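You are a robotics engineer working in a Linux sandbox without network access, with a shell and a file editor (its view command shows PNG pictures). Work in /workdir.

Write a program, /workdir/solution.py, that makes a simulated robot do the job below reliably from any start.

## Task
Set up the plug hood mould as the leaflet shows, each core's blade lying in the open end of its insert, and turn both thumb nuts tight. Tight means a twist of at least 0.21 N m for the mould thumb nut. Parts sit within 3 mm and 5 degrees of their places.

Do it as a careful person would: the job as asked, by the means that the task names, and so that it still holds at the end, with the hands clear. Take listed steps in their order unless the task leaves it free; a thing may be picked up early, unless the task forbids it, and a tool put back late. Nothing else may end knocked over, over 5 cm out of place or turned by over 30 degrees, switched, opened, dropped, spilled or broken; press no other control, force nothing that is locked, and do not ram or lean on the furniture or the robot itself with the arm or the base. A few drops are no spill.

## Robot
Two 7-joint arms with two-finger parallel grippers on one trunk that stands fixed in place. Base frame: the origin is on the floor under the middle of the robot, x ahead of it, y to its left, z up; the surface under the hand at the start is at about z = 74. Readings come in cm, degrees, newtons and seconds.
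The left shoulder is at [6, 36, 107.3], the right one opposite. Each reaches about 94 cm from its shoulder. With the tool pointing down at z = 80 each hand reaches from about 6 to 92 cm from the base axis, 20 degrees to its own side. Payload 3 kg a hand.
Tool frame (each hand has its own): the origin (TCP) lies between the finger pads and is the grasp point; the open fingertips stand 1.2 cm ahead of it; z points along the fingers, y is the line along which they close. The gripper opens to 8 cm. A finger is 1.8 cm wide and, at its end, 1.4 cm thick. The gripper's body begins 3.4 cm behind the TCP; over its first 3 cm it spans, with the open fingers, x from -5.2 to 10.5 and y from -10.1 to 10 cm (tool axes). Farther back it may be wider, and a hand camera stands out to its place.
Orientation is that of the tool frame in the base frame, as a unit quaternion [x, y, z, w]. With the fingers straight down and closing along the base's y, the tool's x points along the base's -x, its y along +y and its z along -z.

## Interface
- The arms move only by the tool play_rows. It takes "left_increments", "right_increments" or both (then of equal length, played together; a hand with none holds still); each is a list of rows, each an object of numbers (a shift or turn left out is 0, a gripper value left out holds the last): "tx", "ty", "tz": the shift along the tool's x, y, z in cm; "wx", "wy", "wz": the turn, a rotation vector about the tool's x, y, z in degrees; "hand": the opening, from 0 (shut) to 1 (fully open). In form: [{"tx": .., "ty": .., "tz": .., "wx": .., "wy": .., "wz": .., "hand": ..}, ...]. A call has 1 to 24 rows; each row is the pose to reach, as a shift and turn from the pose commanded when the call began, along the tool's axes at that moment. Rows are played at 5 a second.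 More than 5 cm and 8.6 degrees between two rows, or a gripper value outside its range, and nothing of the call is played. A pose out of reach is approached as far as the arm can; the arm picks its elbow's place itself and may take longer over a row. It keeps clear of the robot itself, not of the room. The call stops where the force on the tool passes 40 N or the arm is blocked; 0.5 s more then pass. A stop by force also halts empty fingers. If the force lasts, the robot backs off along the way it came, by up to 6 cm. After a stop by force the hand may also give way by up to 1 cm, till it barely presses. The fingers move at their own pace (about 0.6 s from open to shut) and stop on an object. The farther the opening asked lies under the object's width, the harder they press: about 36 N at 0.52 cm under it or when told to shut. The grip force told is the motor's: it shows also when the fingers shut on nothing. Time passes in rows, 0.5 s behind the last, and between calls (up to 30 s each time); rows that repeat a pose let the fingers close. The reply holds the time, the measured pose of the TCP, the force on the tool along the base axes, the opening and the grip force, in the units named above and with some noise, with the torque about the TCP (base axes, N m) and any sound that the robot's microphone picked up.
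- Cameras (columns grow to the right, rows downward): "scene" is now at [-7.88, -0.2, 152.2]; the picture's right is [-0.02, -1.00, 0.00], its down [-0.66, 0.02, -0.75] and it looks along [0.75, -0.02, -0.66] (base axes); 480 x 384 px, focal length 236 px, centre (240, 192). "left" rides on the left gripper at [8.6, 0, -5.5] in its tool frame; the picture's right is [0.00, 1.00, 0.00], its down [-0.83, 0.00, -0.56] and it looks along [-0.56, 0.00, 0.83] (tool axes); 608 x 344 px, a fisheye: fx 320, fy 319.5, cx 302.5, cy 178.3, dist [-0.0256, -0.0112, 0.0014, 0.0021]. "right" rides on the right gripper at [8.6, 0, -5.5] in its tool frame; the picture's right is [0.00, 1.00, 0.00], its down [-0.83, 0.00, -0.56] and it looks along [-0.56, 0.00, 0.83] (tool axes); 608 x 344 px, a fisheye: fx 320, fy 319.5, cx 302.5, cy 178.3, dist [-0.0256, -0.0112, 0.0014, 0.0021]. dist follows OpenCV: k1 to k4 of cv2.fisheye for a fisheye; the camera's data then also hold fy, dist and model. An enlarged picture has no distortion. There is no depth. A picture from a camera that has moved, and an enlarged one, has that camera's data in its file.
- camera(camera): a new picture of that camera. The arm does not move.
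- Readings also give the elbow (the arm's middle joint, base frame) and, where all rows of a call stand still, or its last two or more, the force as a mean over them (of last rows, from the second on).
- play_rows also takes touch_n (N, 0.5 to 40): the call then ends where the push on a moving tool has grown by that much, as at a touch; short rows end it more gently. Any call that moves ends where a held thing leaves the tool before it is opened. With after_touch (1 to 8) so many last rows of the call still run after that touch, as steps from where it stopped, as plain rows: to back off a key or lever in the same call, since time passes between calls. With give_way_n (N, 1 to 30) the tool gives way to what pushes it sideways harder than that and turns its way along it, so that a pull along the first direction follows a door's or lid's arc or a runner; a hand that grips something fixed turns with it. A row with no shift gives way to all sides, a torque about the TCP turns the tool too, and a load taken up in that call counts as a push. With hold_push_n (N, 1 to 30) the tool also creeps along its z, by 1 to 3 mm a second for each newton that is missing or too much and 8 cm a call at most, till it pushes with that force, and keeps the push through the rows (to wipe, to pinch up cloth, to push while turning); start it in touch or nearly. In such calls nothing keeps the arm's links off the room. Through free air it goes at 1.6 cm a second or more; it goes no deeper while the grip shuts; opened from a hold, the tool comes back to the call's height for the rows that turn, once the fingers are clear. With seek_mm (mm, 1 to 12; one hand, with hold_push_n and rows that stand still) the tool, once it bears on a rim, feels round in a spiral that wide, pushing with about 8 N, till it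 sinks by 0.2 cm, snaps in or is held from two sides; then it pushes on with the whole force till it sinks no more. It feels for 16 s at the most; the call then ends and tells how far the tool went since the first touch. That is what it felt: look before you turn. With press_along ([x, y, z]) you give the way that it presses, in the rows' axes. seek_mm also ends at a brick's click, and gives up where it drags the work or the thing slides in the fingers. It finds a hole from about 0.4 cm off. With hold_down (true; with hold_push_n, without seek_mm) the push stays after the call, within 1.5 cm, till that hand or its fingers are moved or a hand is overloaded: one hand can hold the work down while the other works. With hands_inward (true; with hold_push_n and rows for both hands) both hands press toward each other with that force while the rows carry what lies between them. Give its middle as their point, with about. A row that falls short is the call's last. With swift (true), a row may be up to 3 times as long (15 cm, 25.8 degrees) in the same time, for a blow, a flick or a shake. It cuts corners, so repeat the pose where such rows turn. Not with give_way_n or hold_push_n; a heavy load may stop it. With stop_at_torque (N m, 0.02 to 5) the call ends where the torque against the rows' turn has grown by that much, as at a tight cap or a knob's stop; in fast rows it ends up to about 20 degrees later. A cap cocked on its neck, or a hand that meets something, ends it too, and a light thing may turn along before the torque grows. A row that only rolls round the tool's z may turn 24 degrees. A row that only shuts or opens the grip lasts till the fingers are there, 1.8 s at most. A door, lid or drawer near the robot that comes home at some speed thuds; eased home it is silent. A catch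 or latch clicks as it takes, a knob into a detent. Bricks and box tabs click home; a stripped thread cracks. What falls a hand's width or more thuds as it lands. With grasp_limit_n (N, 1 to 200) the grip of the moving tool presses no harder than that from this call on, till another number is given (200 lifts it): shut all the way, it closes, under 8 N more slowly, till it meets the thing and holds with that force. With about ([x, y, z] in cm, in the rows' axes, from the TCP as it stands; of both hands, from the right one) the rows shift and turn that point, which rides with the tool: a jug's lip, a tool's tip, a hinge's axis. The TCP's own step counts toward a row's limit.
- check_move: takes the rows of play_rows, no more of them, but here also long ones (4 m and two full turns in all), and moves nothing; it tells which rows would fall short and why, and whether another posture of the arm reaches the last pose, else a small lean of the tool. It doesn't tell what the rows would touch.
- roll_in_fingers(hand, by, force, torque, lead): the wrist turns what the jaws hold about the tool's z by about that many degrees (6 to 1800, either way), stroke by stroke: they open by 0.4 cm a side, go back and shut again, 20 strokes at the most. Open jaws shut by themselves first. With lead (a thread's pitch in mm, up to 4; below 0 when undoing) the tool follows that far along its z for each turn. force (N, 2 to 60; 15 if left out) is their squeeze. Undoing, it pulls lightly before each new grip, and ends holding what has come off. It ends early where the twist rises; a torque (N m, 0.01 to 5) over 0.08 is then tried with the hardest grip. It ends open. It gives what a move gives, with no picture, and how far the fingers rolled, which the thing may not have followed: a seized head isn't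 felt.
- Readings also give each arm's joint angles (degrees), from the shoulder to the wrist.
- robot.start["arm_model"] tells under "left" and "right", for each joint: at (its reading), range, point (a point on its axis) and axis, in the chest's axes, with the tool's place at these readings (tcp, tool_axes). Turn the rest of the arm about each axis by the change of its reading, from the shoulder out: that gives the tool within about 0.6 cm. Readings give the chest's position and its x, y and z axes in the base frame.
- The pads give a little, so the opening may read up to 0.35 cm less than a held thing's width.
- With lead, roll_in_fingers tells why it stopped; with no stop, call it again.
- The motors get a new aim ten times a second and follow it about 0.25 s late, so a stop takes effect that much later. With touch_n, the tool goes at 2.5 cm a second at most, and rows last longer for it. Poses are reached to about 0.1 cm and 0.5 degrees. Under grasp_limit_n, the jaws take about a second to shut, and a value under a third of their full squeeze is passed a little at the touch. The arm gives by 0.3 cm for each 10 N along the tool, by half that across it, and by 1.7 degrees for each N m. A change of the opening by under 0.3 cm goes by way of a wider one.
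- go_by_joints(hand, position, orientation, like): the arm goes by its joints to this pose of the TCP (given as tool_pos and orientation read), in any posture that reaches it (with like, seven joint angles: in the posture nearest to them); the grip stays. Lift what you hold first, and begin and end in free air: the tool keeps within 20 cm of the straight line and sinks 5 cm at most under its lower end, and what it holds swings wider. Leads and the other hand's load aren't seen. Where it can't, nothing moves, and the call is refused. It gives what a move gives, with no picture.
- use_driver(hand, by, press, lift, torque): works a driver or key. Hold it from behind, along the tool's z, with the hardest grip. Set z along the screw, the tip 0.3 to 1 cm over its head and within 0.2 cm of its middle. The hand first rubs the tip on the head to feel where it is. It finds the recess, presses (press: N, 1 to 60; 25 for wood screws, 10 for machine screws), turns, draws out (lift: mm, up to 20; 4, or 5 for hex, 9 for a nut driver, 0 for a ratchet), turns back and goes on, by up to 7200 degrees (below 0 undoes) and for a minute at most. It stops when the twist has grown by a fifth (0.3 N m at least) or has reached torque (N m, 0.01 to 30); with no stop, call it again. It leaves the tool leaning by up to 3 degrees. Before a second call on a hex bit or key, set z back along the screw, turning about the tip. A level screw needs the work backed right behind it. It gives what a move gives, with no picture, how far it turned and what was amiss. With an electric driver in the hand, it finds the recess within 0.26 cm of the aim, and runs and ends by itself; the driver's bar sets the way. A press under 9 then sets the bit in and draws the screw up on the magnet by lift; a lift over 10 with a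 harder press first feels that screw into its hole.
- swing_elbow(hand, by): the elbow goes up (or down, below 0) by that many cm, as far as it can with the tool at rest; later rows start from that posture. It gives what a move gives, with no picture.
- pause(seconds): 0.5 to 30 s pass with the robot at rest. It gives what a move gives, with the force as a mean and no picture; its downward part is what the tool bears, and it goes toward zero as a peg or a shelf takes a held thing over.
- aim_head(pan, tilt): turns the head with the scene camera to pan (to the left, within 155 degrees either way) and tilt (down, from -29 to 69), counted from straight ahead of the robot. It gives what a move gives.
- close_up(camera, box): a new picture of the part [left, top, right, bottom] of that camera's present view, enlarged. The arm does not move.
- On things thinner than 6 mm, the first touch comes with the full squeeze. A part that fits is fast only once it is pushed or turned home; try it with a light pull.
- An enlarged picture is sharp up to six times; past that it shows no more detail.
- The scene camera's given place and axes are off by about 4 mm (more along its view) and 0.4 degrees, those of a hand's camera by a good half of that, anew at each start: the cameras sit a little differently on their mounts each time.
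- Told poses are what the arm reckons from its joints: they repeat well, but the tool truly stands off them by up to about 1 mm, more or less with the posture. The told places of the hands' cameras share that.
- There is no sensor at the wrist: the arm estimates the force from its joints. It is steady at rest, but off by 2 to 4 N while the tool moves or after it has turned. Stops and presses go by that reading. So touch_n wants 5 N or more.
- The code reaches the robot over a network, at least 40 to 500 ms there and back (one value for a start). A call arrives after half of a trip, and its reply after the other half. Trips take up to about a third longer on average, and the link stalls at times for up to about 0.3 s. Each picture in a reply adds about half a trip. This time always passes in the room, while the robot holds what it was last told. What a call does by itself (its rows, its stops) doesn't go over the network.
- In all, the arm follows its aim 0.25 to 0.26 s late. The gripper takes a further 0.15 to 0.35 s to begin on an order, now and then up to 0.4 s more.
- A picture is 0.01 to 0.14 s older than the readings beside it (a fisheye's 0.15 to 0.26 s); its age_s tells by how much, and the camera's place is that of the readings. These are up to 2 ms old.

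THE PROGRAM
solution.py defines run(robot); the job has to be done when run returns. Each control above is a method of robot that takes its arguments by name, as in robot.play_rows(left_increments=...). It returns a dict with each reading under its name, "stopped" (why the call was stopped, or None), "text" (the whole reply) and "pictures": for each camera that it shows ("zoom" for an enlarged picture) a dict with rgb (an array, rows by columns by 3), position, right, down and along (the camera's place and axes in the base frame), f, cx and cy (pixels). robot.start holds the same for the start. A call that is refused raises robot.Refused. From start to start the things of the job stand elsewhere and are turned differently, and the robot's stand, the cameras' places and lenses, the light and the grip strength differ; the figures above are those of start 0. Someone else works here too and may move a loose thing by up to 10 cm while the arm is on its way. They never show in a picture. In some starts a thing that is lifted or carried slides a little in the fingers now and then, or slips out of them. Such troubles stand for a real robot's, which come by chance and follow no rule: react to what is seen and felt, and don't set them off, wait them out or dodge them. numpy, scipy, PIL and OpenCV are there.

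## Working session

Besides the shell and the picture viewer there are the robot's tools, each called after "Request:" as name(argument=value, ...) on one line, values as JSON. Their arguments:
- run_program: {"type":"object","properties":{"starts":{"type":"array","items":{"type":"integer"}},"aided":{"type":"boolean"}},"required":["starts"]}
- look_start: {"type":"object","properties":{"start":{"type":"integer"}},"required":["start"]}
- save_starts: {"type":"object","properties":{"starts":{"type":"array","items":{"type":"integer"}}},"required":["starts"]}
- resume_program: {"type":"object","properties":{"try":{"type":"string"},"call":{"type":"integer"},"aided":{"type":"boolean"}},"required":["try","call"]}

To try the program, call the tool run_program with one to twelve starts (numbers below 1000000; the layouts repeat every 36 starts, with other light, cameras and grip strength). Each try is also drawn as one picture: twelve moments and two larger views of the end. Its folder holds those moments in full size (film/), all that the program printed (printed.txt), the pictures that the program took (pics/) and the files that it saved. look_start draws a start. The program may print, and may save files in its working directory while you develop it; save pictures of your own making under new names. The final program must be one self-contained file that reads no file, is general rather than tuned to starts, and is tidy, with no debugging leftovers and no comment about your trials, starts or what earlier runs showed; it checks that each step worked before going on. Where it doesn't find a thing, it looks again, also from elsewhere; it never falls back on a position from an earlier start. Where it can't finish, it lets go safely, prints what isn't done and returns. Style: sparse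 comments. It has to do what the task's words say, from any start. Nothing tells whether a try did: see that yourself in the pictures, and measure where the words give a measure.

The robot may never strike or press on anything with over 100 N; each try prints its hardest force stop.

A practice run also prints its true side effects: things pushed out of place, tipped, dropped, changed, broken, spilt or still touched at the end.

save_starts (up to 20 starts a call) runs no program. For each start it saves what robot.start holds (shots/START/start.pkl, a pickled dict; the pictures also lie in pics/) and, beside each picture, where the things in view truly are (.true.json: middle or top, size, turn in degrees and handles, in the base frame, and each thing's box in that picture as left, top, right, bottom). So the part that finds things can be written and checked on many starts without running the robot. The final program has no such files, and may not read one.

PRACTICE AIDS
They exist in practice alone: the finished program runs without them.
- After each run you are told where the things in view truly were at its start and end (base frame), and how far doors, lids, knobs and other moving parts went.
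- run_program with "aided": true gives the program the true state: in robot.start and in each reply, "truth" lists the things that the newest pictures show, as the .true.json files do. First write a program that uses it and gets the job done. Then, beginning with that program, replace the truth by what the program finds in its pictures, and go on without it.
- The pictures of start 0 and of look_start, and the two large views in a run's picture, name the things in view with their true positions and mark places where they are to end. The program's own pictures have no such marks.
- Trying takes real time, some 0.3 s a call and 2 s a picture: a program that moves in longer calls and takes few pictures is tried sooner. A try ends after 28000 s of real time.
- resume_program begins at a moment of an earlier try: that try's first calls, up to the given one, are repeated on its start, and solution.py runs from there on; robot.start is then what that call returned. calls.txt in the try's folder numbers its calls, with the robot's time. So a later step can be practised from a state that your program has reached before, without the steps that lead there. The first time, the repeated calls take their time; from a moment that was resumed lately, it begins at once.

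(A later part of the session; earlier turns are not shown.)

Request:
run_program(starts=[234,235,236,237,238,239,240,241,242,243,244,245], aided=true)

```text
start 234: the program ran to its end; ended at 1880 s after 719 calls; force stops 0; side effects: none; picture: runs/031_start234/film.png
truly, at the start (base frame, cm): brass cavity insert middle [58.1, 25.3, 75.0], turned -87.0 degrees; wide core pin middle [53.5, -8.3, 75.6], turned 4.0 degrees; copper cavity insert middle [67.3, 21.4, 75.0], turned -74.0 degrees; slim core pin middle [72.7, -26.3, 75.6], turned 92.0 degrees; copper cavity insert middle [40.2, 5.6, 75.0], turned -114.0 degrees; slim core pin middle [47.2, 2.9, 75.6], turned 18.0 degrees; brass cavity insert middle [56.9, 15.0, 75.0], turned -72.0 degrees; wide core pin middle [81.9, 11.2, 75.6], turned 84.0 degrees; guide pin middle [80.1, -10.8, 76.1], turned -115.0 degrees; guide pin middle [51.8, 7.3, 76.1], turned -73.0 degrees; mould top plate middle [73.0, -1.2, 74.8], turned -89.0 degrees; sprue bush middle [65.0, -26.2, 75.2], turned -110.0 degrees; mould thumb nut middle [80.5, 4.4, 74.8], turned 80.0 degrees; mould thumb nut middle [53.0, 0.9, 74.8], turned -116.0 degrees; nylon spacer middle [60.0, -33.9, 78.3], turned -90.0 degrees; return spring middle [66.0, -33.9, 79.0], turned -90.0 degrees
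truly, at the end (base frame, cm): brass cavity insert middle [64.3, -6.4, 76.4], turned -90.0 degrees; wide core pin middle [62.2, -6.4, 77.0], turned -90.0 degrees; copper cavity insert middle [64.3, 0.8, 76.4], turned -89.0 degrees; slim core pin middle [62.1, 0.8, 77.0], turned -89.0 degrees; copper cavity insert middle [64.3, -2.7, 76.4], turned -90.0 degrees; slim core pin middle [62.1, -2.8, 77.0], turned -90.0 degrees; brass cavity insert middle [64.3, 4.4, 76.4], turned -90.0 degrees; wide core pin middle [62.1, 4.5, 77.0], turned -90.0 degrees; guide pin middle [64.3, -9.2, 77.5], turned 72.0 degrees; guide pin middle [64.3, 7.3, 77.5], turned 129.0 degrees; mould top plate middle [64.3, -1.0, 78.2], turned -90.0 degrees; sprue bush middle [64.2, -1.0, 79.2], turned -110.0 degrees; mould thumb nut middle [64.2, 9.8, 79.8], turned 85.0 degrees; mould thumb nut middle [64.3, -11.8, 79.8], turned -113.0 degrees; nylon spacer middle [60.0, -39.5, 78.3], turned -90.0 degrees; nylon spacer middle [60.0, -33.9, 78.3], turned -90.0 degrees
#36 brass insert: the brass insert is not in the fingers
#376 guide pin: no guide pin is within reach
#392 guide pin: no guide pin is within reach
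#404 guide pin: the guide pin is not where it was seen
#443 guide pin: the guide pin is not where it was seen
#719 The mould is set up and both thumb nuts are tight.
#719 END calls 719 cpu 359 real 2977

start 235: the program ran to its end; ended at 1274 s after 516 calls; force stops 0; side effects: none; picture: runs/031_start235/film.png
truly, at the start (base frame, cm): brass cavity insert middle [57.4, 11.3, 75.0], turned -78.0 degrees; wide core pin middle [56.6, -33.3, 75.6], turned 108.0 degrees; copper cavity insert middle [65.4, 15.2, 75.0], turned -81.0 degrees; slim core pin middle [53.0, -17.8, 75.6], turned 104.0 degrees; copper cavity insert middle [53.8, 3.0, 75.0], turned -92.0 degrees; slim core pin middle [70.6, -27.4, 75.6], turned 129.0 degrees; brass cavity insert middle [63.7, 7.9, 75.0], turned -112.0 degrees; wide core pin middle [54.8, -23.8, 75.6], turned -152.0 degrees; guide pin middle [54.6, -7.0, 76.1], turned -106.0 degrees; guide pin middle [79.6, -11.2, 76.1], turned -90.0 degrees; mould top plate middle [74.6, -9.6, 74.8], turned -88.0 degrees; sprue bush middle [83.3, -20.8, 75.2], turned -49.0 degrees; mould thumb nut middle [83.3, 0.7, 74.8], turned -74.0 degrees; mould thumb nut middle [73.3, -37.2, 74.8], turned 65.0 degrees; guide rod middle [72.5, -43.9, 84.2], turned -90.0 degrees; press iron middle [80.0, -46.7, 87.8], turned -90.0 degrees
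truly, at the end (base frame, cm): brass cavity insert middle [64.3, -16.4, 76.4], turned -90.0 degrees; wide core pin middle [62.2, -5.6, 77.0], turned -90.0 degrees; copper cavity insert middle [64.3, -12.8, 76.4], turned -90.0 degrees; slim core pin middle [62.2, -9.2, 77.0], turned -90.0 degrees; copper cavity insert middle [64.3, -9.2, 76.4], turned -90.0 degrees; slim core pin middle [62.2, -12.7, 77.0], turned -90.0 degrees; brass cavity insert middle [64.3, -5.6, 76.4], turned -91.0 degrees; wide core pin middle [62.2, -16.4, 77.0], turned -90.0 degrees; guide pin middle [64.3, -19.2, 77.5], turned 179.0 degrees; guide pin middle [64.3, -2.8, 77.5], turned 0.0 degrees; mould top plate middle [64.3, -11.0, 78.2], turned -90.0 degrees; sprue bush middle [64.2, -11.1, 79.2], turned -49.0 degrees; mould thumb nut middle [64.3, -0.2, 79.8], turned 53.0 degrees; mould thumb nut middle [64.3, -21.8, 79.8], turned 39.0 degrees; nylon spacer middle [60.0, -49.5, 78.3], turned -90.0 degrees; nylon spacer middle [60.0, -43.9, 78.3], turned -90.0 degrees
#516 The mould is set up and both thumb nuts are tight.
#516 END calls 516 cpu 214 real 1979

start 236: the program ran to its end; ended at 1202 s after 472 calls; force stops 0; side effects: none; picture: runs/031_start236/film.png
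truly, at the start (base frame, cm): brass cavity insert middle [56.0, 17.4, 75.0], turned -84.0 degrees; wide core pin middle [68.3, -25.9, 75.6], turned -114.0 degrees; copper cavity insert middle [67.7, 19.6, 75.0], turned -95.0 degrees; slim core pin middle [52.7, -17.1, 75.6], turned 12.0 degrees; copper cavity insert middle [61.5, 11.1, 75.0], turned -47.0 degrees; slim core pin middle [54.1, 2.0, 75.6], turned 141.0 degrees; brass cavity insert middle [67.5, 13.2, 75.0], turned 71.0 degrees; wide core pin middle [61.9, -30.5, 75.6], turned -103.0 degrees; guide pin middle [55.6, -3.3, 76.1], turned -15.0 degrees; guide pin middle [42.9, 3.6, 76.1], turned -56.0 degrees; mould top plate middle [74.9, -3.5, 74.8], turned -93.0 degrees; sprue bush middle [47.7, -26.5, 75.2], turned 112.0 degrees; mould thumb nut middle [82.0, 3.7, 74.8], turned 64.0 degrees; mould thumb nut middle [81.6, -7.9, 74.8], turned 123.0 degrees; press iron middle [80.0, -41.7, 87.8], turned -90.0 degrees; guide rod middle [72.5, -38.9, 84.2], turned -90.0 degrees
truly, at the end (base frame, cm): brass cavity insert middle [64.3, -11.3, 76.4], turned -90.0 degrees; wide core pin middle [62.2, -11.4, 77.0], turned -90.0 degrees; copper cavity insert middle [64.3, -7.8, 76.4], turned -90.0 degrees; slim core pin middle [62.2, -4.2, 77.0], turned -90.0 degrees; copper cavity insert middle [64.3, -4.2, 76.4], turned -91.0 degrees; slim core pin middle [62.2, -7.8, 77.0], turned -90.0 degrees; brass cavity insert middle [64.3, -0.6, 76.4], turned -90.0 degrees; wide core pin middle [62.2, -0.6, 77.0], turned -90.0 degrees; guide pin middle [55.6, -3.3, 76.1], turned -15.0 degrees; guide pin middle [54.4, -5.2, 74.6], turned 37.0 degrees; mould top plate middle [74.9, -3.5, 74.8], turned -93.0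 degrees; sprue bush middle [47.7, -26.5, 75.2], turned 112.0 degrees; mould thumb nut middle [82.0, 3.7, 74.8], turned 64.0 degrees; mould thumb nut middle [81.6, -7.9, 74.8], turned 123.0 degrees; nylon spacer middle [60.0, -44.5, 78.3], turned -90.0 degrees; nylon spacer middle [60.0, -38.9, 78.3], turned -90.0 degrees
#274 guide pin: the fingers met something on the way to the guide pin
#298 guide pin: the fingers met something on the way to the guide pin
#322 guide pin: the fingers met something on the way to the guide pin
#346 guide pin: the fingers met something on the way to the guide pin
#370 guide pin: the fingers met something on the way to the guide pin
#394 guide pin: the fingers met something on the way to the guide pin
#418 guide pin: the fingers met something on the way to the guide pin
#442 guide pin: the fingers met something on the way to the guide pin
#466 guide pin: the fingers met something on the way to the guide pin
#472 Not done: guide pin, guide pin, top plate, sprue bush, thumb nut, thumb nut
#472 END calls 472 cpu 330 real 1957

start 237: the program ran to its end; ended at 1388 s after 473 calls; force stops 0; side effects: none; picture: runs/031_start237/film.png
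truly, at the start (base frame, cm): brass cavity insert middle [50.7, 14.6, 75.0], turned -89.0 degrees; wide core pin middle [52.6, 6.5, 75.6], turned -83.0 degrees; copper cavity insert middle [59.6, 15.8, 75.0], turned -89.0 degrees; slim core pin middle [44.4, -28.0, 75.6], turned 140.0 degrees; copper cavity insert middle [44.4, 11.8, 75.0], turned -93.0 degrees; slim core pin middle [45.5, -4.9, 75.6], turned 82.0 degrees; brass cavity insert middle [67.5, 22.1, 75.0], turned 18.0 degrees; wide core pin middle [61.1, -24.6, 75.6], turned -177.0 degrees; guide pin middle [81.6, 25.3, 76.1], turned -136.0 degrees; guide pin middle [70.2, -2.0, 76.1], turned 79.0 degrees; mould top plate middle [75.0, -1.0, 74.8], turned -90.0 degrees; sprue bush middle [82.6, -13.2, 75.2], turned 144.0 degrees; mould thumb nut middle [82.9, -6.2, 74.8], turned 10.0 degrees; mould thumb nut middle [67.9, -19.1, 74.8], turned 111.0 degrees; nylon spacer middle [60.0, -33.9, 78.3], turned -90.0 degrees; guide rod middle [72.5, -33.9, 84.2], turned -90.0 degrees
truly, at the end (base frame, cm): brass cavity insert middle [64.3, -6.4, 76.4], turned -90.0 degrees; wide core pin middle [52.6, 6.5, 75.6], turned -83.0 degrees; copper cavity insert middle [65.1, 1.1, 77.5], turned 85.0 degrees; slim core pin middle [44.4, -28.0, 75.6], turned 140.0 degrees; copper cavity insert middle [60.4, 0.1, 77.4], turned -91.0 degrees; slim core pin middle [45.5, -4.9, 75.6], turned 82.0 degrees; brass cavity insert middle [64.3, 4.4, 76.4], turned -90.0 degrees; wide core pin middle [61.1, -24.6, 75.6], turned -177.0 degrees; guide pin middle [81.6, 25.3, 76.1], turned -136.0 degrees; guide pin middle [70.2, -2.0, 76.1], turned 79.0 degrees; mould top plate middle [75.0, -1.0, 74.8], turned -90.0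 degrees; sprue bush middle [82.6, -13.2, 75.2], turned 144.0 degrees; mould thumb nut middle [82.9, -6.2, 74.8], turned 10.0 degrees; mould thumb nut middle [67.9, -19.1, 74.8], turned 111.0 degrees; nylon spacer middle [60.0, -39.5, 78.3], turned -90.0 degrees; nylon spacer middle [60.0, -33.9, 78.3], turned -90.0 degrees
#152 copper insert: the fingers met something on the way to the copper insert
#213 copper insert: the fingers met something on the way to the copper insert
#235 copper insert: the fingers met something on the way to the copper insert
#302 copper insert: the fingers met something on the way to the copper insert
#326 copper insert: the fingers met something on the way to the copper insert
#387 copper insert: the fingers met something on the way to the copper insert
#404 copper insert: the fingers met something on the way to the copper insert
#469 copper insert: the fingers met something on the way to the copper insert
#473 Not done: copper insert, copper insert, wide core, wide core, slim core, slim core, guide 
#473 END calls 473 cpu 399 real 2209

start 238: the program ran to its end; ended at 981 s after 355 calls; force stops 0; side effects: none; picture: runs/031_start238/film.png
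truly, at the start (base frame, cm): brass cavity insert middle [55.4, 16.3, 75.0], turned -113.0 degrees; wide core pin middle [57.0, -36.0, 75.6], turned 164.0 degrees; copper cavity insert middle [66.9, 13.1, 75.0], turned -94.0 degrees; slim core pin middle [38.3, -20.7, 75.6], turned -158.0 degrees; copper cavity insert middle [54.6, 3.8, 75.0], turned -129.0 degrees; slim core pin middle [83.7, -36.2, 75.6], turned -37.0 degrees; brass cavity insert middle [65.6, 8.4, 75.0], turned -86.0 degrees; wide core pin middle [71.4, -28.5, 75.6], turned -14.0 degrees; guide pin middle [51.5, -5.4, 76.1], turned -80.0 degrees; guide pin middle [54.8, -12.4, 76.1], turned -11.0 degrees; mould top plate middle [72.6, -9.8, 74.8], turned -94.0 degrees; sprue bush middle [51.4, -17.4, 75.2], turned 137.0 degrees; mould thumb nut middle [86.3, 21.0, 74.8], turned 48.0 degrees; mould thumb nut middle [80.7, -17.2, 74.8], turned 103.0 degrees; mould bolster middle [63.0, -11.0, 77.6], turned -90.0 degrees; nylon spacer middle [60.0, -43.9, 78.3], turned -90.0 degrees
truly, at the end (base frame, cm): brass cavity insert middle [64.3, -16.4, 76.4], turned -90.0 degrees; wide core pin middle [57.0, -36.0, 75.6], turned 164.0 degrees; copper cavity insert middle [68.5, -7.6, 75.2], turned -177.0 degrees; slim core pin middle [38.3, -20.7, 75.6], turned -158.0 degrees; copper cavity insert middle [64.3, -12.8, 76.4], turned -90.0 degrees; slim core pin middle [83.7, -36.2, 75.6], turned -37.0 degrees; brass cavity insert middle [64.3, -5.6, 76.4], turned -90.0 degrees; wide core pin middle [71.4, -28.5, 75.6], turned -14.0 degrees; guide pin middle [51.5, -5.4, 76.1], turned -80.0 degrees; guide pin middle [54.8, -12.4, 76.1], turned -11.0 degrees; mould top plate middle [72.7, -9.9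, 74.8], turned -94.0 degrees; sprue bush middle [51.4, -17.4, 75.2], turned 137.0 degrees; mould thumb nut middle [86.3, 21.0, 74.8], turned 48.0 degrees; mould thumb nut middle [80.7, -17.2, 74.8], turned 103.0 degrees; nylon spacer middle [60.0, -49.5, 78.3], turned -90.0 degrees; nylon spacer middle [60.0, -43.9, 78.3], turned -90.0 degrees
#35 brass insert: the brass insert is not where it was seen
#162 copper insert: the copper insert is not where it was seen
#172 copper insert: no copper insert is within reach
#181 copper insert: the copper insert is not where it was seen
#198 copper insert: the copper insert is not where it was seen
#211 copper insert: the copper insert is not where it was seen
#229 copper insert: the copper insert is not where it was seen
#239 copper insert: no copper insert is within reach
#288 copper insert: the copper insert is not where it was seen
#301 copper insert: the copper insert is not where it was seen
#353 copper insert: no copper insert is within reach
#355 Not done: copper insert, wide core, wide core, slim core, slim core, guide pin, guide pin,
#355 END calls 355 cpu 384 real 1873

start 239: the program ran to its end; ended at 1702 s after 695 calls; force stops 1, the hardest at 44 N; side effects: none; picture: runs/031_start239/film.png
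truly, at the start (base frame, cm): brass cavity insert middle [50.8, 24.0, 75.0], turned -22.0 degrees; wide core pin middle [43.7, -12.4, 75.6], turned -86.0 degrees; copper cavity insert middle [71.3, 26.1, 75.0], turned 51.0 degrees; slim core pin middle [86.7, -26.5, 75.6], turned 137.0 degrees; copper cavity insert middle [43.4, 4.3, 75.0], turned -9.0 degrees; slim core pin middle [54.0, -14.3, 75.6], turned -136.0 degrees; brass cavity insert middle [62.5, 19.8, 75.0], turned -91.0 degrees; wide core pin middle [68.7, -28.8, 75.6], turned 83.0 degrees; guide pin middle [70.3, -10.9, 76.1], turned -159.0 degrees; guide pin middle [61.8, 15.2, 76.1], turned 100.0 degrees; mould top plate middle [75.3, -0.9, 74.8], turned -91.0 degrees; sprue bush middle [48.5, 6.8, 75.2], turned -94.0 degrees; mould thumb nut middle [81.2, 0.0, 74.8], turned 3.0 degrees; mould thumb nut middle [66.7, -17.3, 74.8], turned -30.0 degrees; guide rod middle [72.5, -33.9, 84.2], turned -90.0 degrees; press iron middle [80.0, -36.7, 87.8], turned -90.0 degrees
truly, at the end (base frame, cm): brass cavity insert middle [64.2, 4.5, 76.4], turned -90.0 degrees; wide core pin middle [62.2, 4.4, 77.0], turned -90.0 degrees; copper cavity insert middle [64.2, 0.9, 76.4], turned -90.0 degrees; slim core pin middle [62.2, 0.8, 77.0], turned -90.0 degrees; copper cavity insert middle [64.2, -2.8, 76.4], turned -90.0 degrees; slim core pin middle [62.2, -2.7, 77.0], turned -90.0 degrees; brass cavity insert middle [64.2, -6.3, 76.4], turned -90.0 degrees; wide core pin middle [62.2, -6.4, 77.0], turned -90.0 degrees; guide pin middle [64.2, 7.2, 77.5], turned 143.0 degrees; guide pin middle [64.3, -9.1, 77.5], turned 101.0 degrees; mould top plate middle [64.2, -1.0, 78.2], turned -90.0 degrees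; sprue bush middle [64.2, -1.0, 79.2], turned -94.0 degrees; mould thumb nut middle [64.2, 9.8, 79.8], turned 97.0 degrees; mould thumb nut middle [64.3, -11.8, 79.8], turned -56.0 degrees; nylon spacer middle [60.0, -39.5, 78.3], turned -90.0 degrees; nylon spacer middle [60.0, -33.9, 78.3], turned -90.0 degrees
#127 wide core: the arm fell short
#161 wide core: stopped in row 4 (left hand): the force on the tool passed its limit at 44 N (t
#261 slim core: the slim core is not in the fingers
#373 top plate: stopped in row 5 (right hand): the held thing left the tool; the commanded pose
#419 top plate: no top plate is within reach
#612 thumb nut: the thumb nut is not where it was seen
#625 thumb nut: the thumb nut is not where it was seen
#695 The mould is set up and both thumb nuts are tight.
#695 END calls 695 cpu 522 real 3000

start 240: the program ran to its end; ended at 2379 s after 1035 calls; force stops 0; side effects: none; picture: runs/031_start240/film.png
truly, at the start (base frame, cm): brass cavity insert middle [50.3, 12.6, 75.0], turned -77.0 degrees; wide core pin middle [50.1, 6.9, 75.6], turned -135.0 degrees; copper cavity insert middle [71.3, 25.2, 75.0], turned -97.0 degrees; slim core pin middle [49.1, -19.2, 75.6], turned 9.0 degrees; copper cavity insert middle [56.4, 14.6, 75.0], turned -86.0 degrees; slim core pin middle [42.7, -6.5, 75.6], turned -160.0 degrees; brass cavity insert middle [66.9, 19.6, 75.0], turned -86.0 degrees; wide core pin middle [63.1, -22.0, 75.6], turned -14.0 degrees; guide pin middle [83.4, 28.1, 76.1], turned -155.0 degrees; guide pin middle [83.9, -2.9, 76.1], turned 30.0 degrees; mould top plate middle [73.8, -0.7, 74.8], turned -95.0 degrees; sprue bush middle [51.7, -1.4, 75.2], turned -41.0 degrees; mould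 thumb nut middle [81.2, 7.6, 74.8], turned -144.0 degrees; mould thumb nut middle [82.5, -8.1, 74.8], turned 7.0 degrees; nylon spacer middle [60.0, -33.9, 78.3], turned -90.0 degrees; guide rod middle [72.5, -33.9, 84.2], turned -90.0 degrees
truly, at the end (base frame, cm): brass cavity insert middle [64.3, 4.4, 76.4], turned -90.0 degrees; wide core pin middle [62.2, -6.4, 77.0], turned -90.0 degrees; copper cavity insert middle [64.3, 0.8, 76.4], turned -90.0 degrees; slim core pin middle [62.2, 0.8, 77.0], turned -90.0 degrees; copper cavity insert middle [64.3, -2.8, 76.4], turned -90.0 degrees; slim core pin middle [62.2, -2.8, 77.0], turned -90.0 degrees; brass cavity insert middle [64.3, -6.4, 76.4], turned -91.0 degrees; wide core pin middle [62.2, 4.4, 77.0], turned -90.0 degrees; guide pin middle [64.3, -9.2, 77.5], turned -58.0 degrees; guide pin middle [64.3, 7.2, 77.5], turned 101.0 degrees; mould top plate middle [64.4, -1.0, 78.2], turned -90.0 degrees; sprue bush middle [64.4, -1.0, 79.2], turned -179.0 degrees; mould thumb nut middle [61.0, -9.4, 77.9], turned 90.0 degrees; mould thumb nut middle [64.3, -11.8, 79.8], turned 83.0 degrees; nylon spacer middle [60.0, -39.5, 78.3], turned -90.0 degrees; nylon spacer middle [60.0, -33.9, 78.3], turned -90.0 degrees
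#188 wide core: the wide core is not in the fingers
#379 sprue bush: the sprue bush is not where it was seen
#446 sprue bush: the sprue bush is not where it was seen
#456 sprue bush: no sprue bush is within reach
#520 sprue bush: the sprue bush is not where it was seen
#533 sprue bush: the sprue bush is not where it was seen
#598 sprue bush: no sprue bush is in sight
#609 sprue bush: the sprue bush is not where it was seen
#810 thumb nut: no thumb nut is in sight
#819 thumb nut: no thumb nut is within reach
#825 thumb nut: no thumb nut is within reach
#871 thumb nut: no thumb nut is within reach
#918 thumb nut: no thumb nut is in sight
#926 thumb nut: no thumb nut is within reach
#932 thumb nut: no thumb nut is within reach
#978 thumb nut: no thumb nut is within reach
#1027 thumb nut: no thumb nut is in sight
#1035 thumb nut: no thumb nut is within reach
#1035 Not done: thumb nut
#1035 END calls 1035 cpu 857 real 3710

start 241: the program ran to its end; ended at 1564 s after 806 calls; force stops 0; side effects: none; picture: runs/031_start241/film.png
truly, at the start (base frame, cm): brass cavity insert middle [54.2, 10.5, 75.0], turned -165.0 degrees; wide core pin middle [59.7, -21.2, 75.6], turned -9.0 degrees; copper cavity insert middle [62.5, 26.3, 75.0], turned -98.0 degrees; slim core pin middle [50.4, -13.2, 75.6], turned 98.0 degrees; copper cavity insert middle [47.9, 3.8, 75.0], turned -105.0 degrees; slim core pin middle [49.2, -32.0, 75.6], turned -146.0 degrees; brass cavity insert middle [63.5, 17.9, 75.0], turned 39.0 degrees; wide core pin middle [43.0, -16.6, 75.6], turned -18.0 degrees; guide pin middle [72.6, 17.3, 76.1], turned -179.0 degrees; guide pin middle [66.8, 19.5, 74.6], turned 112.0 degrees; mould top plate middle [74.5, -2.5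, 74.8], turned -96.0 degrees; sprue bush middle [69.1, -20.9, 75.2], turned -79.0 degrees; mould thumb nut middle [83.1, 5.2, 74.8], turned -176.0 degrees; mould thumb nut middle [86.7, -27.1, 74.8], turned 32.0 degrees; nylon spacer middle [60.0, -33.9, 78.3], turned -90.0 degrees; mould bolster middle [63.0, -1.0, 77.6], turned -90.0 degrees
truly, at the end (base frame, cm): brass cavity insert middle [64.3, -6.3, 76.4], turned -90.0 degrees; wide core pin middle [62.2, 4.4, 77.0], turned -90.0 degrees; copper cavity insert middle [64.3, -2.7, 76.4], turned -90.0 degrees; slim core pin middle [62.2, -2.8, 77.0], turned -90.0 degrees; copper cavity insert middle [64.3, 0.9, 76.4], turned -90.0 degrees; slim core pin middle [62.2, 0.9, 77.0], turned -90.0 degrees; brass cavity insert middle [64.3, 4.4, 76.4], turned -90.0 degrees; wide core pin middle [62.2, -6.4, 77.0], turned -90.0 degrees; guide pin middle [64.3, -8.1, 77.7], turned 105.0 degrees; guide pin middle [45.1, -2.6, 76.1], turned 133.0 degrees; mould top plate middle [74.5, -2.5, 74.8], turned -96.0 degrees; sprue bush middle [69.1, -20.9, 75.2], turned -79.0 degrees; mould thumb nut middle [83.1, 5.2, 74.8], turned -176.0 degrees; mould thumb nut middle [86.7, -27.1, 74.8], turned 32.0 degrees; nylon spacer middle [60.0, -39.5, 78.3], turned -90.0 degrees; nylon spacer middle [60.0, -33.9, 78.3], turned -90.0 degrees
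#76 copper insert: stopped in row 5 (left hand): the held thing left the tool; the commanded p
#169 wide core: the wide core is not in the fingers
#259 guide pin: no guide pin is within reach
#336 guide pin: the guide pin has slid in the fingers
#398 guide pin: the guide pin has slid in the fingers
#484 guide pin: the guide pin has slid in the fingers
#524 guide pin: the guide pin sits badly in the fingers
#591 guide pin: the guide pin has slid in the fingers
#655 guide pin: the guide pin has slid in the fingers
#720 guide pin: the guide pin has slid in the fingers
#796 guide pin: the guide pin has slid in the fingers
#806 Not done: guide pin, guide pin, top plate, sprue bush, thumb nut, thumb nut
#806 END calls 806 cpu 306 real 2488

start 242: the program ran to its end; ended at 1503 s after 638 calls; force stops 0; side effects: none; picture: runs/031_start242/film.png
truly, at the start (base frame, cm): brass cavity insert middle [45.9, 17.2, 75.0], turned -75.0 degrees; wide core pin middle [83.0, -6.7, 75.6], turned 5.0 degrees; copper cavity insert middle [67.5, 24.9, 75.0], turned -132.0 degrees; slim core pin middle [48.7, 0.1, 75.6], turned -121.0 degrees; copper cavity insert middle [59.0, 17.5, 75.0], turned 146.0 degrees; slim core pin middle [44.0, -17.2, 75.6], turned 50.0 degrees; brass cavity insert middle [64.5, 16.5, 75.0], turned -171.0 degrees; wide core pin middle [66.2, -23.1, 75.6], turned -113.0 degrees; guide pin middle [53.3, 14.6, 76.1], turned -18.0 degrees; guide pin middle [84.7, 3.6, 76.1], turned 10.0 degrees; mould top plate middle [75.1, -1.2, 74.8], turned -93.0 degrees; sprue bush middle [53.8, -19.3, 75.2], turned 95.0 degrees; mould thumb nut middle [74.9, 31.3, 74.8], turned 132.0 degrees; mould thumb nut middle [82.1, 8.3, 74.8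], turned -2.0 degrees; press iron middle [80.0, -36.7, 87.8], turned -90.0 degrees; guide rod middle [72.5, -33.9, 84.2], turned -90.0 degrees
truly, at the end (base frame, cm): brass cavity insert middle [64.2, -6.4, 76.4], turned -90.0 degrees; wide core pin middle [62.1, 4.4, 77.0], turned -90.0 degrees; copper cavity insert middle [64.2, 0.8, 76.4], turned -90.0 degrees; slim core pin middle [62.1, -2.8, 77.0], turned -90.0 degrees; copper cavity insert middle [64.2, -2.8, 76.4], turned -90.0 degrees; slim core pin middle [62.1, 0.8, 77.0], turned -90.0 degrees; brass cavity insert middle [64.2, 4.4, 76.4], turned -90.0 degrees; wide core pin middle [62.1, -6.4, 77.0], turned -90.0 degrees; guide pin middle [64.2, -9.2, 77.5], turned -93.0 degrees; guide pin middle [64.2, 7.2, 77.5], turned -101.0 degrees; mould top plate middle [64.2, -1.1, 78.2], turned -90.0 degrees; sprue bush middle [64.1, -1.1, 79.2], turned 95.0 degrees; mould thumb nut middle [64.2, -11.8, 79.8], turned 149.0 degrees; mould thumb nut middle [64.2, 9.8, 79.8], turned 32.0 degrees; nylon spacer middle [60.0, -39.5, 78.3], turned -90.0 degrees; nylon spacer middle [60.0, -33.9, 78.3], turned -90.0 degrees
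#171 copper insert: no copper insert is within reach
#183 copper insert: the copper insert is not where it was seen
#420 guide pin: the guide pin is not where it was seen
#638 The mould is set up and both thumb nuts are tight.
#638 END calls 638 cpu 299 real 2489

start 243: the program ran to its end; ended at 1851 s after 677 calls; force stops 0; side effects: none; picture: runs/031_start243/film.png
truly, at the start (base frame, cm): brass cavity insert middle [62.3, 36.8, 75.0], turned -54.0 degrees; wide core pin middle [72.4, -0.7, 75.6], turned -72.0 degrees; copper cavity insert middle [69.4, 35.6, 75.0], turned -74.0 degrees; slim core pin middle [62.5, -10.8, 75.6], turned -60.0 degrees; copper cavity insert middle [59.0, 26.1, 75.0], turned -62.0 degrees; slim core pin middle [44.0, -4.8, 75.6], turned -167.0 degrees; brass cavity insert middle [69.0, 28.1, 75.0], turned -97.0 degrees; wide core pin middle [74.9, 5.9, 75.6], turned 58.0 degrees; guide pin middle [63.8, 24.0, 76.1], turned -73.0 degrees; guide pin middle [74.9, 36.0, 76.1], turned -109.0 degrees; mould top plate middle [51.0, 17.6, 74.8], turned 92.0 degrees; sprue bush middle [80.8, -0.2, 75.2], turned 115.0 degrees; mould thumb nut middle [80.5, 11.4, 74.8], turned -113.0 degrees; mould thumb nut middle [75.0, 21.6, 74.8], turned 2.0 degrees; nylon spacer middle [60.0, -23.9, 78.3], turned -90.0 degrees; mould bolster middle [63.0, 9.0, 77.6], turned -90.0 degrees
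truly, at the end (base frame, cm): brass cavity insert middle [64.3, 14.4, 76.4], turned -90.0 degrees; wide core pin middle [72.4, -0.7, 75.6], turned -72.0 degrees; copper cavity insert middle [64.3, 7.2, 76.4], turned -90.0 degrees; slim core pin middle [62.5, -10.8, 75.6], turned -60.0 degrees; copper cavity insert middle [63.5, 11.6, 77.4], turned -139.0 degrees; slim core pin middle [44.0, -4.8, 75.6], turned -167.0 degrees; brass cavity insert middle [64.3, 3.6, 76.4], turned -90.0 degrees; wide core pin middle [74.9, 5.9, 75.6], turned 58.0 degrees; guide pin middle [66.5, 22.9, 74.6], turned -112.0 degrees; guide pin middle [74.9, 36.0, 76.1], turned -109.0 degrees; mould top plate middle [51.0, 17.6, 74.8], turned 92.0 degrees; sprue bush middle [80.8, -0.2, 75.2], turned 115.0 degrees; mould thumb nut middle [80.5, 11.4, 74.8], turned -113.0 degrees; mould thumb nut middle [75.0, 21.6, 74.8], turned 2.0 degrees; new press base middle [62.0, -49.5, 85.5], turned -90.0 degrees; pegged anvil middle [56.0, -66.7, 75.9], turned -86.0 degrees
#125 brass insert: the brass insert is not in the fingers
#235 copper insert: no copper insert is in sight
#285 copper insert: no copper insert is in sight
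#334 copper insert: no copper insert is in sight
#383 copper insert: no copper insert is in sight
#432 copper insert: no copper insert is in sight
#481 copper insert: no copper insert is in sight
#529 copper insert: no copper insert is in sight
#577 copper insert: no copper insert is in sight
#625 copper insert: no copper insert is in sight
#674 copper insert: no copper insert is in sight
#677 Not done: copper insert, wide core, wide core, slim core, slim core, guide pin, guide pin,
#677 END calls 677 cpu 584 real 2867

start 244: the program ran to its end; ended at 1826 s after 791 calls; force stops 1, the hardest at 40 N; side effects: sp base was pushed out of place; picture: runs/031_start244/film.png
truly, at the start (base frame, cm): brass cavity insert middle [62.2, 35.7, 75.0], turned -60.0 degrees; wide core pin middle [51.4, 1.8, 75.6], turned 5.0 degrees; copper cavity insert middle [68.8, 36.1, 75.0], turned -82.0 degrees; slim core pin middle [74.7, -11.9, 75.6], turned -132.0 degrees; copper cavity insert middle [58.2, 26.5, 75.0], turned -97.0 degrees; slim core pin middle [57.0, -10.9, 75.6], turned 18.0 degrees; brass cavity insert middle [73.0, 29.9, 75.0], turned -115.0 degrees; wide core pin middle [60.8, 10.1, 75.6], turned -4.0 degrees; guide pin middle [45.7, 32.3, 76.1], turned 18.0 degrees; guide pin middle [80.0, 37.4, 76.1], turned 159.0 degrees; mould top plate middle [77.9, 10.7, 74.8], turned -89.0 degrees; sprue bush middle [86.5, -1.9, 75.2], turned -167.0 degrees; mould thumb nut middle [85.0, 12.5, 74.8], turned 164.0 degrees; mould thumb nut middle [88.0, 3.9, 74.8], turned -79.0 degrees; nylon spacer middle [65.0, -23.9, 78.3], turned -90.0 degrees; guide rod middle [77.5, -23.9, 84.2], turned -90.0 degrees
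truly, at the end (base frame, cm): brass cavity insert middle [69.3, 14.4, 76.4], turned -90.0 degrees; wide core pin middle [67.2, 3.6, 77.0], turned -90.0 degrees; copper cavity insert middle [69.2, 10.8, 76.4], turned -90.0 degrees; slim core pin middle [67.1, 7.2, 77.0], turned -91.0 degrees; copper cavity insert middle [69.3, 7.2, 76.4], turned -89.0 degrees; slim core pin middle [67.2, 10.8, 77.0], turned -90.0 degrees; brass cavity insert middle [69.3, 3.7, 76.4], turned -90.0 degrees; wide core pin middle [67.2, 14.4, 77.0], turned -90.0 degrees; guide pin middle [69.3, 17.2, 77.5], turned -154.0 degrees; guide pin middle [69.3, 0.9, 77.5], turned 159.0 degrees; mould top plate middle [69.4, 9.0, 78.2], turned -90.0 degrees; sprue bush middle [69.3, 9.0, 79.2], turned 91.0 degrees; mould thumb nut middle [69.3, -1.8, 79.8], turned -178.0 degrees; mould thumb nut middle [69.2, 19.8, 79.8], turned 2.0 degrees; new press base middle [62.6, -52.9, 85.5], turned -99.0 degrees; pegged anvil middle [61.0, -66.7, 75.9], turned -86.0 degrees
#342 slim core: stopped in row 19 (right hand): the force on the tool passed its limit at 40 N 
#355 slim core: the slim core is not where it was seen
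#370 slim core: the slim core is not where it was seen
#791 The mould is set up and both thumb nuts are tight.
#791 END calls 791 cpu 449 real 3169

start 245: the program ran to its end; ended at 1273 s after 552 calls; force stops 0; side effects: none; picture: runs/031_start245/film.png
truly, at the start (base frame, cm): brass cavity insert middle [63.3, 23.8, 75.0], turned -85.0 degrees; wide core pin middle [52.6, -14.8, 75.6], turned -144.0 degrees; copper cavity insert middle [70.1, 26.4, 75.0], turned -110.0 degrees; slim core pin middle [70.8, -22.2, 75.6], turned -145.0 degrees; copper cavity insert middle [55.4, 10.3, 75.0], turned -57.0 degrees; slim core pin middle [45.8, -15.1, 75.6], turned 25.0 degrees; brass cavity insert middle [69.2, 17.4, 75.0], turned -73.0 degrees; wide core pin middle [61.5, -23.4, 75.6], turned 7.0 degrees; guide pin middle [77.9, 23.3, 74.6], turned -163.0 degrees; guide pin middle [58.3, 25.5, 76.1], turned -116.0 degrees; mould top plate middle [79.5, -1.8, 74.8], turned -90.0 degrees; sprue bush middle [86.3, 3.8, 75.2], turned -43.0 degrees; mould thumb nut middle [90.3, 25.9, 74.8], turned 146.0 degrees; mould thumb nut middle [59.4, -5.4, 74.8], turned 22.0 degrees; guide pin block middle [79.3, 16.9, 74.9], turned -80.0 degrees; mould bolster middle [68.0, -1.0, 77.6], turned -90.0 degrees
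truly, at the end (base frame, cm): brass cavity insert middle [69.2, -8.0, 76.4], turned -90.0 degrees; wide core pin middle [67.0, -8.0, 77.0], turned -90.0 degrees; copper cavity insert middle [69.2, -0.9, 76.4], turned -90.0 degrees; slim core pin middle [67.1, -4.4, 77.0], turned -90.0 degrees; copper cavity insert middle [69.2, -4.4, 76.4], turned -90.0 degrees; slim core pin middle [67.1, -0.8, 77.0], turned -90.0 degrees; brass cavity insert middle [69.2, 2.7, 76.4], turned -90.0 degrees; wide core pin middle [67.1, 2.8, 77.0], turned -90.0 degrees; guide pin middle [69.3, 5.5, 77.5], turned -166.0 degrees; guide pin middle [69.2, -10.8, 77.5], turned 154.0 degrees; mould top plate middle [69.2, -2.7, 78.2], turned -90.0 degrees; sprue bush middle [69.2, -2.7, 79.2], turned -43.0 degrees; mould thumb nut middle [69.2, 8.2, 79.8], turned 138.0 degrees; mould thumb nut middle [69.1, -13.4, 79.8], turned 41.0 degrees; nylon spacer middle [65.0, -39.5, 78.3], turned -90.0 degrees; nylon spacer middle [65.0, -33.9, 78.3], turned -90.0 degrees
#285 guide pin: no guide pin is within reach
#552 The mould is set up and both thumb nuts are tight.
#552 END calls 552 cpu 233 real 2101
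```

```bash
cd /workdir
cat > tools/tr.sh <<'E'
#!/bin/bash
# tr.sh RUN from to [pattern] [width]
awk -v a=$2 -v b=$3 '{s=$1; gsub(/[#.]/,"",s); if (s+0>=a && s+0<=b) print}' /workdir/runs/$1/trace.txt | grep -E "${4:-.}" | sed -e 's/the force on the tool changed by as much as was asked.*/TOUCH/' -e 's/ v[0-9]*_[0-9]*_[a-z]*.jpg//' | cut -c1-${5:-220}
E
chmod +x tools/tr.sh; tools/tr.sh 031_start244 325 346 "play|swin|go_|search|plan"; echo; grep -E " seat | aim " runs/031_start245/trace.txt | cut -c1-90 | awk 'NR%3==0' | head -30; sed -n 170,184p src/b_shape.py
```

```text
   .325 play r n7 {'touch_n': 8} t726 [60.56, -3.78, 79.99] F [1.6, 2.0, 1.0] w 3.76 0.0 q [13, 39, 18, 107, -20, 37, -25] 
   .326 play r n7 {'touch_n': 8} t728 [60.59, -3.8, 77.01] F [-0.4, -1.2, 0.3] w 3.76 0.1 q [14, 43, 17, 106, -21, 35, -24] 
   .327 play r n2  t729 [60.59, -3.8, 77.03] F [-0.6, -1.2, 0.3] w 3.76 0.0 q [14, 43, 17, 106, -21, 35, -24] 
   .328 play r n1  t731 [60.59, -3.79, 77.05] F [1.6, -1.0, -0.8] w 1.57 29.2 q [14, 43, 17, 106, -21, 34, -24] 
   .329 play r n5  t732 [60.55, -3.8, 80.03] F [-0.5, -2.1, -2.0] w 1.57 29.0 q [13, 39, 18, 107, -20, 36, -25] 
   .330 play r n12  t736 [65.38, 10.76, 80.58] F [1.2, 5.7, -5.0] w 1.57 28.9 q [34, 57, 6, 70, -7, 53, 41] 
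   .331 play r n1  t737 [65.38, 10.8, 80.64] F [1.5, 5.1, -4.0] w 2.56 0.0 q [34, 57, 6, 70, -7, 53, 41] 
   .332 play r n3  t738 [65.38, 10.8, 80.63] F [1.5, 4.5, -3.9] w 2.56 0.0 q [34, 57, 6, 70, -7, 53, 41] 
   .333 play r n7 {'touch_n': 20} t740 [65.41, 10.8, 84.14] F [0.5, -0.2, 0.5] w 2.56 0.0 q [34, 54, 6, 70, -6, 56, 41] 
   .334 play r n20  t745 [45.42, -29.07, 99.0] F [1.5, 0.5, 0.7] w 2.56 0.1 q [12, -19, -2, 152, -1, 47, 10] 
   .335 play r n12  t748 [35.97, -47.97, 105.98] F [1.1, 1.3, -0.3] w 2.56 0.1 q [-4, -43, -17, 158, -13, 64, -11] 
#341 plan slim core[ 88.22 -30.1   78.57] h-106 t180 s0.60 e6.6 {WRONG 21.02 -37.40 1.57 h0 T0} slim core@1.8 -> Move(right c9.90 w0.7 hc2.0 open2.9/1.9 pick y74 l45 end y60 l45 SHIFT sl0 at[4.1 0.  1.6]) (3.8s) 
   .342 play r n20  t778 [71.46, -38.9, 92.76] F [-0.3, -1.7, 1.4] w 4.96 0.0 q [13, 28, -23, 106, 51, 52, -90] stopped in row 19 (right hand): the force on the tool passed its limit at 40 N (the readings are from after 
   .343 play r n3  t779 [71.37, -38.86, 92.78] F [-0.4, -2.0, 1.9] w 4.96 0.0 q [13, 28, -23, 106, 51, 53, -90] 
   .344 play r n20  t783 [35.98, -48.07, 106.24] F [2.5, 0.9, -0.4] w 4.96 0.0 q [-2, -43, -19, 157, -14, 66, -10] 

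#68 seat brass insert[69.27 -6.39 76.34] h-0 t0 s0.70 e10.9 {-0.03 0.01 -0.06 h-0 T0} [ 0.
#87 seat brass insert[69.25  4.49 76.4 ] h1 t0 s0.72 e13.6 {-0.05 -0.01 0.00 h1 T0} [ 0.02
#123 seat copper insert[69.16 -4.35 76.42] h-0 t0 s0.84 e14.2 {-0.04 0.05 0.02 h1 T0} [ 0.
#161 seat copper insert[69.16 -0.9  76.38] h-1 t0 s0.72 e11.4 {-0.04 -0.00 -0.02 h-1 T0} [
#200 seat wide core[66.96 -8.06 76.99] h-0 t0 s0.74 e7.9 {-0.04 -0.06 -0.01 h-0 T0} [-0.02
#236 seat wide core[67.09  2.73 76.99] h-0 t0 s0.77 e8.5 {-0.01 -0.07 -0.01 h-0 T0} [-0.01
#251 seat slim core[67.02 -4.47 76.98] h-0 t0 s0.81 e8.7 {-0.08 -0.07 -0.02 h-0 T0} [-0.02
#268 seat slim core[67.09 -0.75 76.98] h0 t0 s0.87 e14.2 {-0.01 0.05 -0.02 h0 T0} [ 0.04  
#285 seat guide pin[ 69.09 -10.81  77.51] h-1 t0 s0.71 e3.0 {-0.11 -0.01 0.01 h0 T0} [ 0.0
#334 seat guide pin[69.29  5.5  77.49] h-0 t0 s0.65 e2.6 {-0.01 0.00 -0.01 h0 T0} [ 0.04 -
#388 aim [ 0.04 -0.02  0.04  0.01 -0.02  0.49] [0.83 1.  ] v388_078_aim.jpg
#406 aim [-0.01  0.1   0.07  0.01  0.07  0.03] [0.91 1.  ] v406_083_aim.jpg
#459 aim [ 0.06 -0.01  0.02  0.01 -0.12  0.28] [0.84 1.  ] v459_088_aim.jpg
#549 aim [-0.08 -0.    0.01 -0.17  0.02  0.1 ] [0.8 1. ] v549_097_aim.jpg
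    "copper insert": insert_shape(0.53, 0.4, 1.6),
    "wide core": core_shape(0.58),
    "slim core": core_shape(0.33),
    "guide pin": Shape().cone(0.54, 0.6, 0, 0.1, rims=(True, False)).cone(0.6, 0.6, 0.1, 3.55, rims=(False, False))
    .cone(0.6, 0.39, 3.55, 4.2, rims=(False, True)).coloured(-0.2, 0.2, -0.2, 0.2, 1.5, 3.8),
    "top plate": plate_shape(),
    "sprue bush": Shape().cone(0.68, 0.68, 0, 1.1, rims=(True, False)).cone(1.39, 1.39, 1.1, 2.45)
    .ring(0.66, 2.5).ring(0.29, 2.5).coloured(-0.8, 0.8, -0.8, 0.8, 1.4, 2),
    "thumb nut": Shape().cone(0.79, 0.79, 0, 0.53).cone(1.5, 1.5, 0.53, 1.57)
    .ring(0.46, 1.6).ring(0.46, 0).coloured(-0.85, 0.85, -0.85, 0.85, 1.2, 1.5),
    "bolster": bolster_shape(),
    "pin block": Shape(0.3).box(-5, 5, -3, 3, 0, 1.8).ring(0.7, 1.8, (2.8, 0)).ring(0.7, 1.8, (-2.8, 0)),
    "bush block": Shape(0.3).box(-2.5, 2.5, -2.5, 2.5, 0, 1.6).ring(0.75, 1.6),
    "rack": rack_shape(),
    "leaflet": Shape(0.6).solid((x, y, z) for x, z in ((0, 0), (14.9, 25.8), (15.5, 0)) for y in (-21, 21))
```

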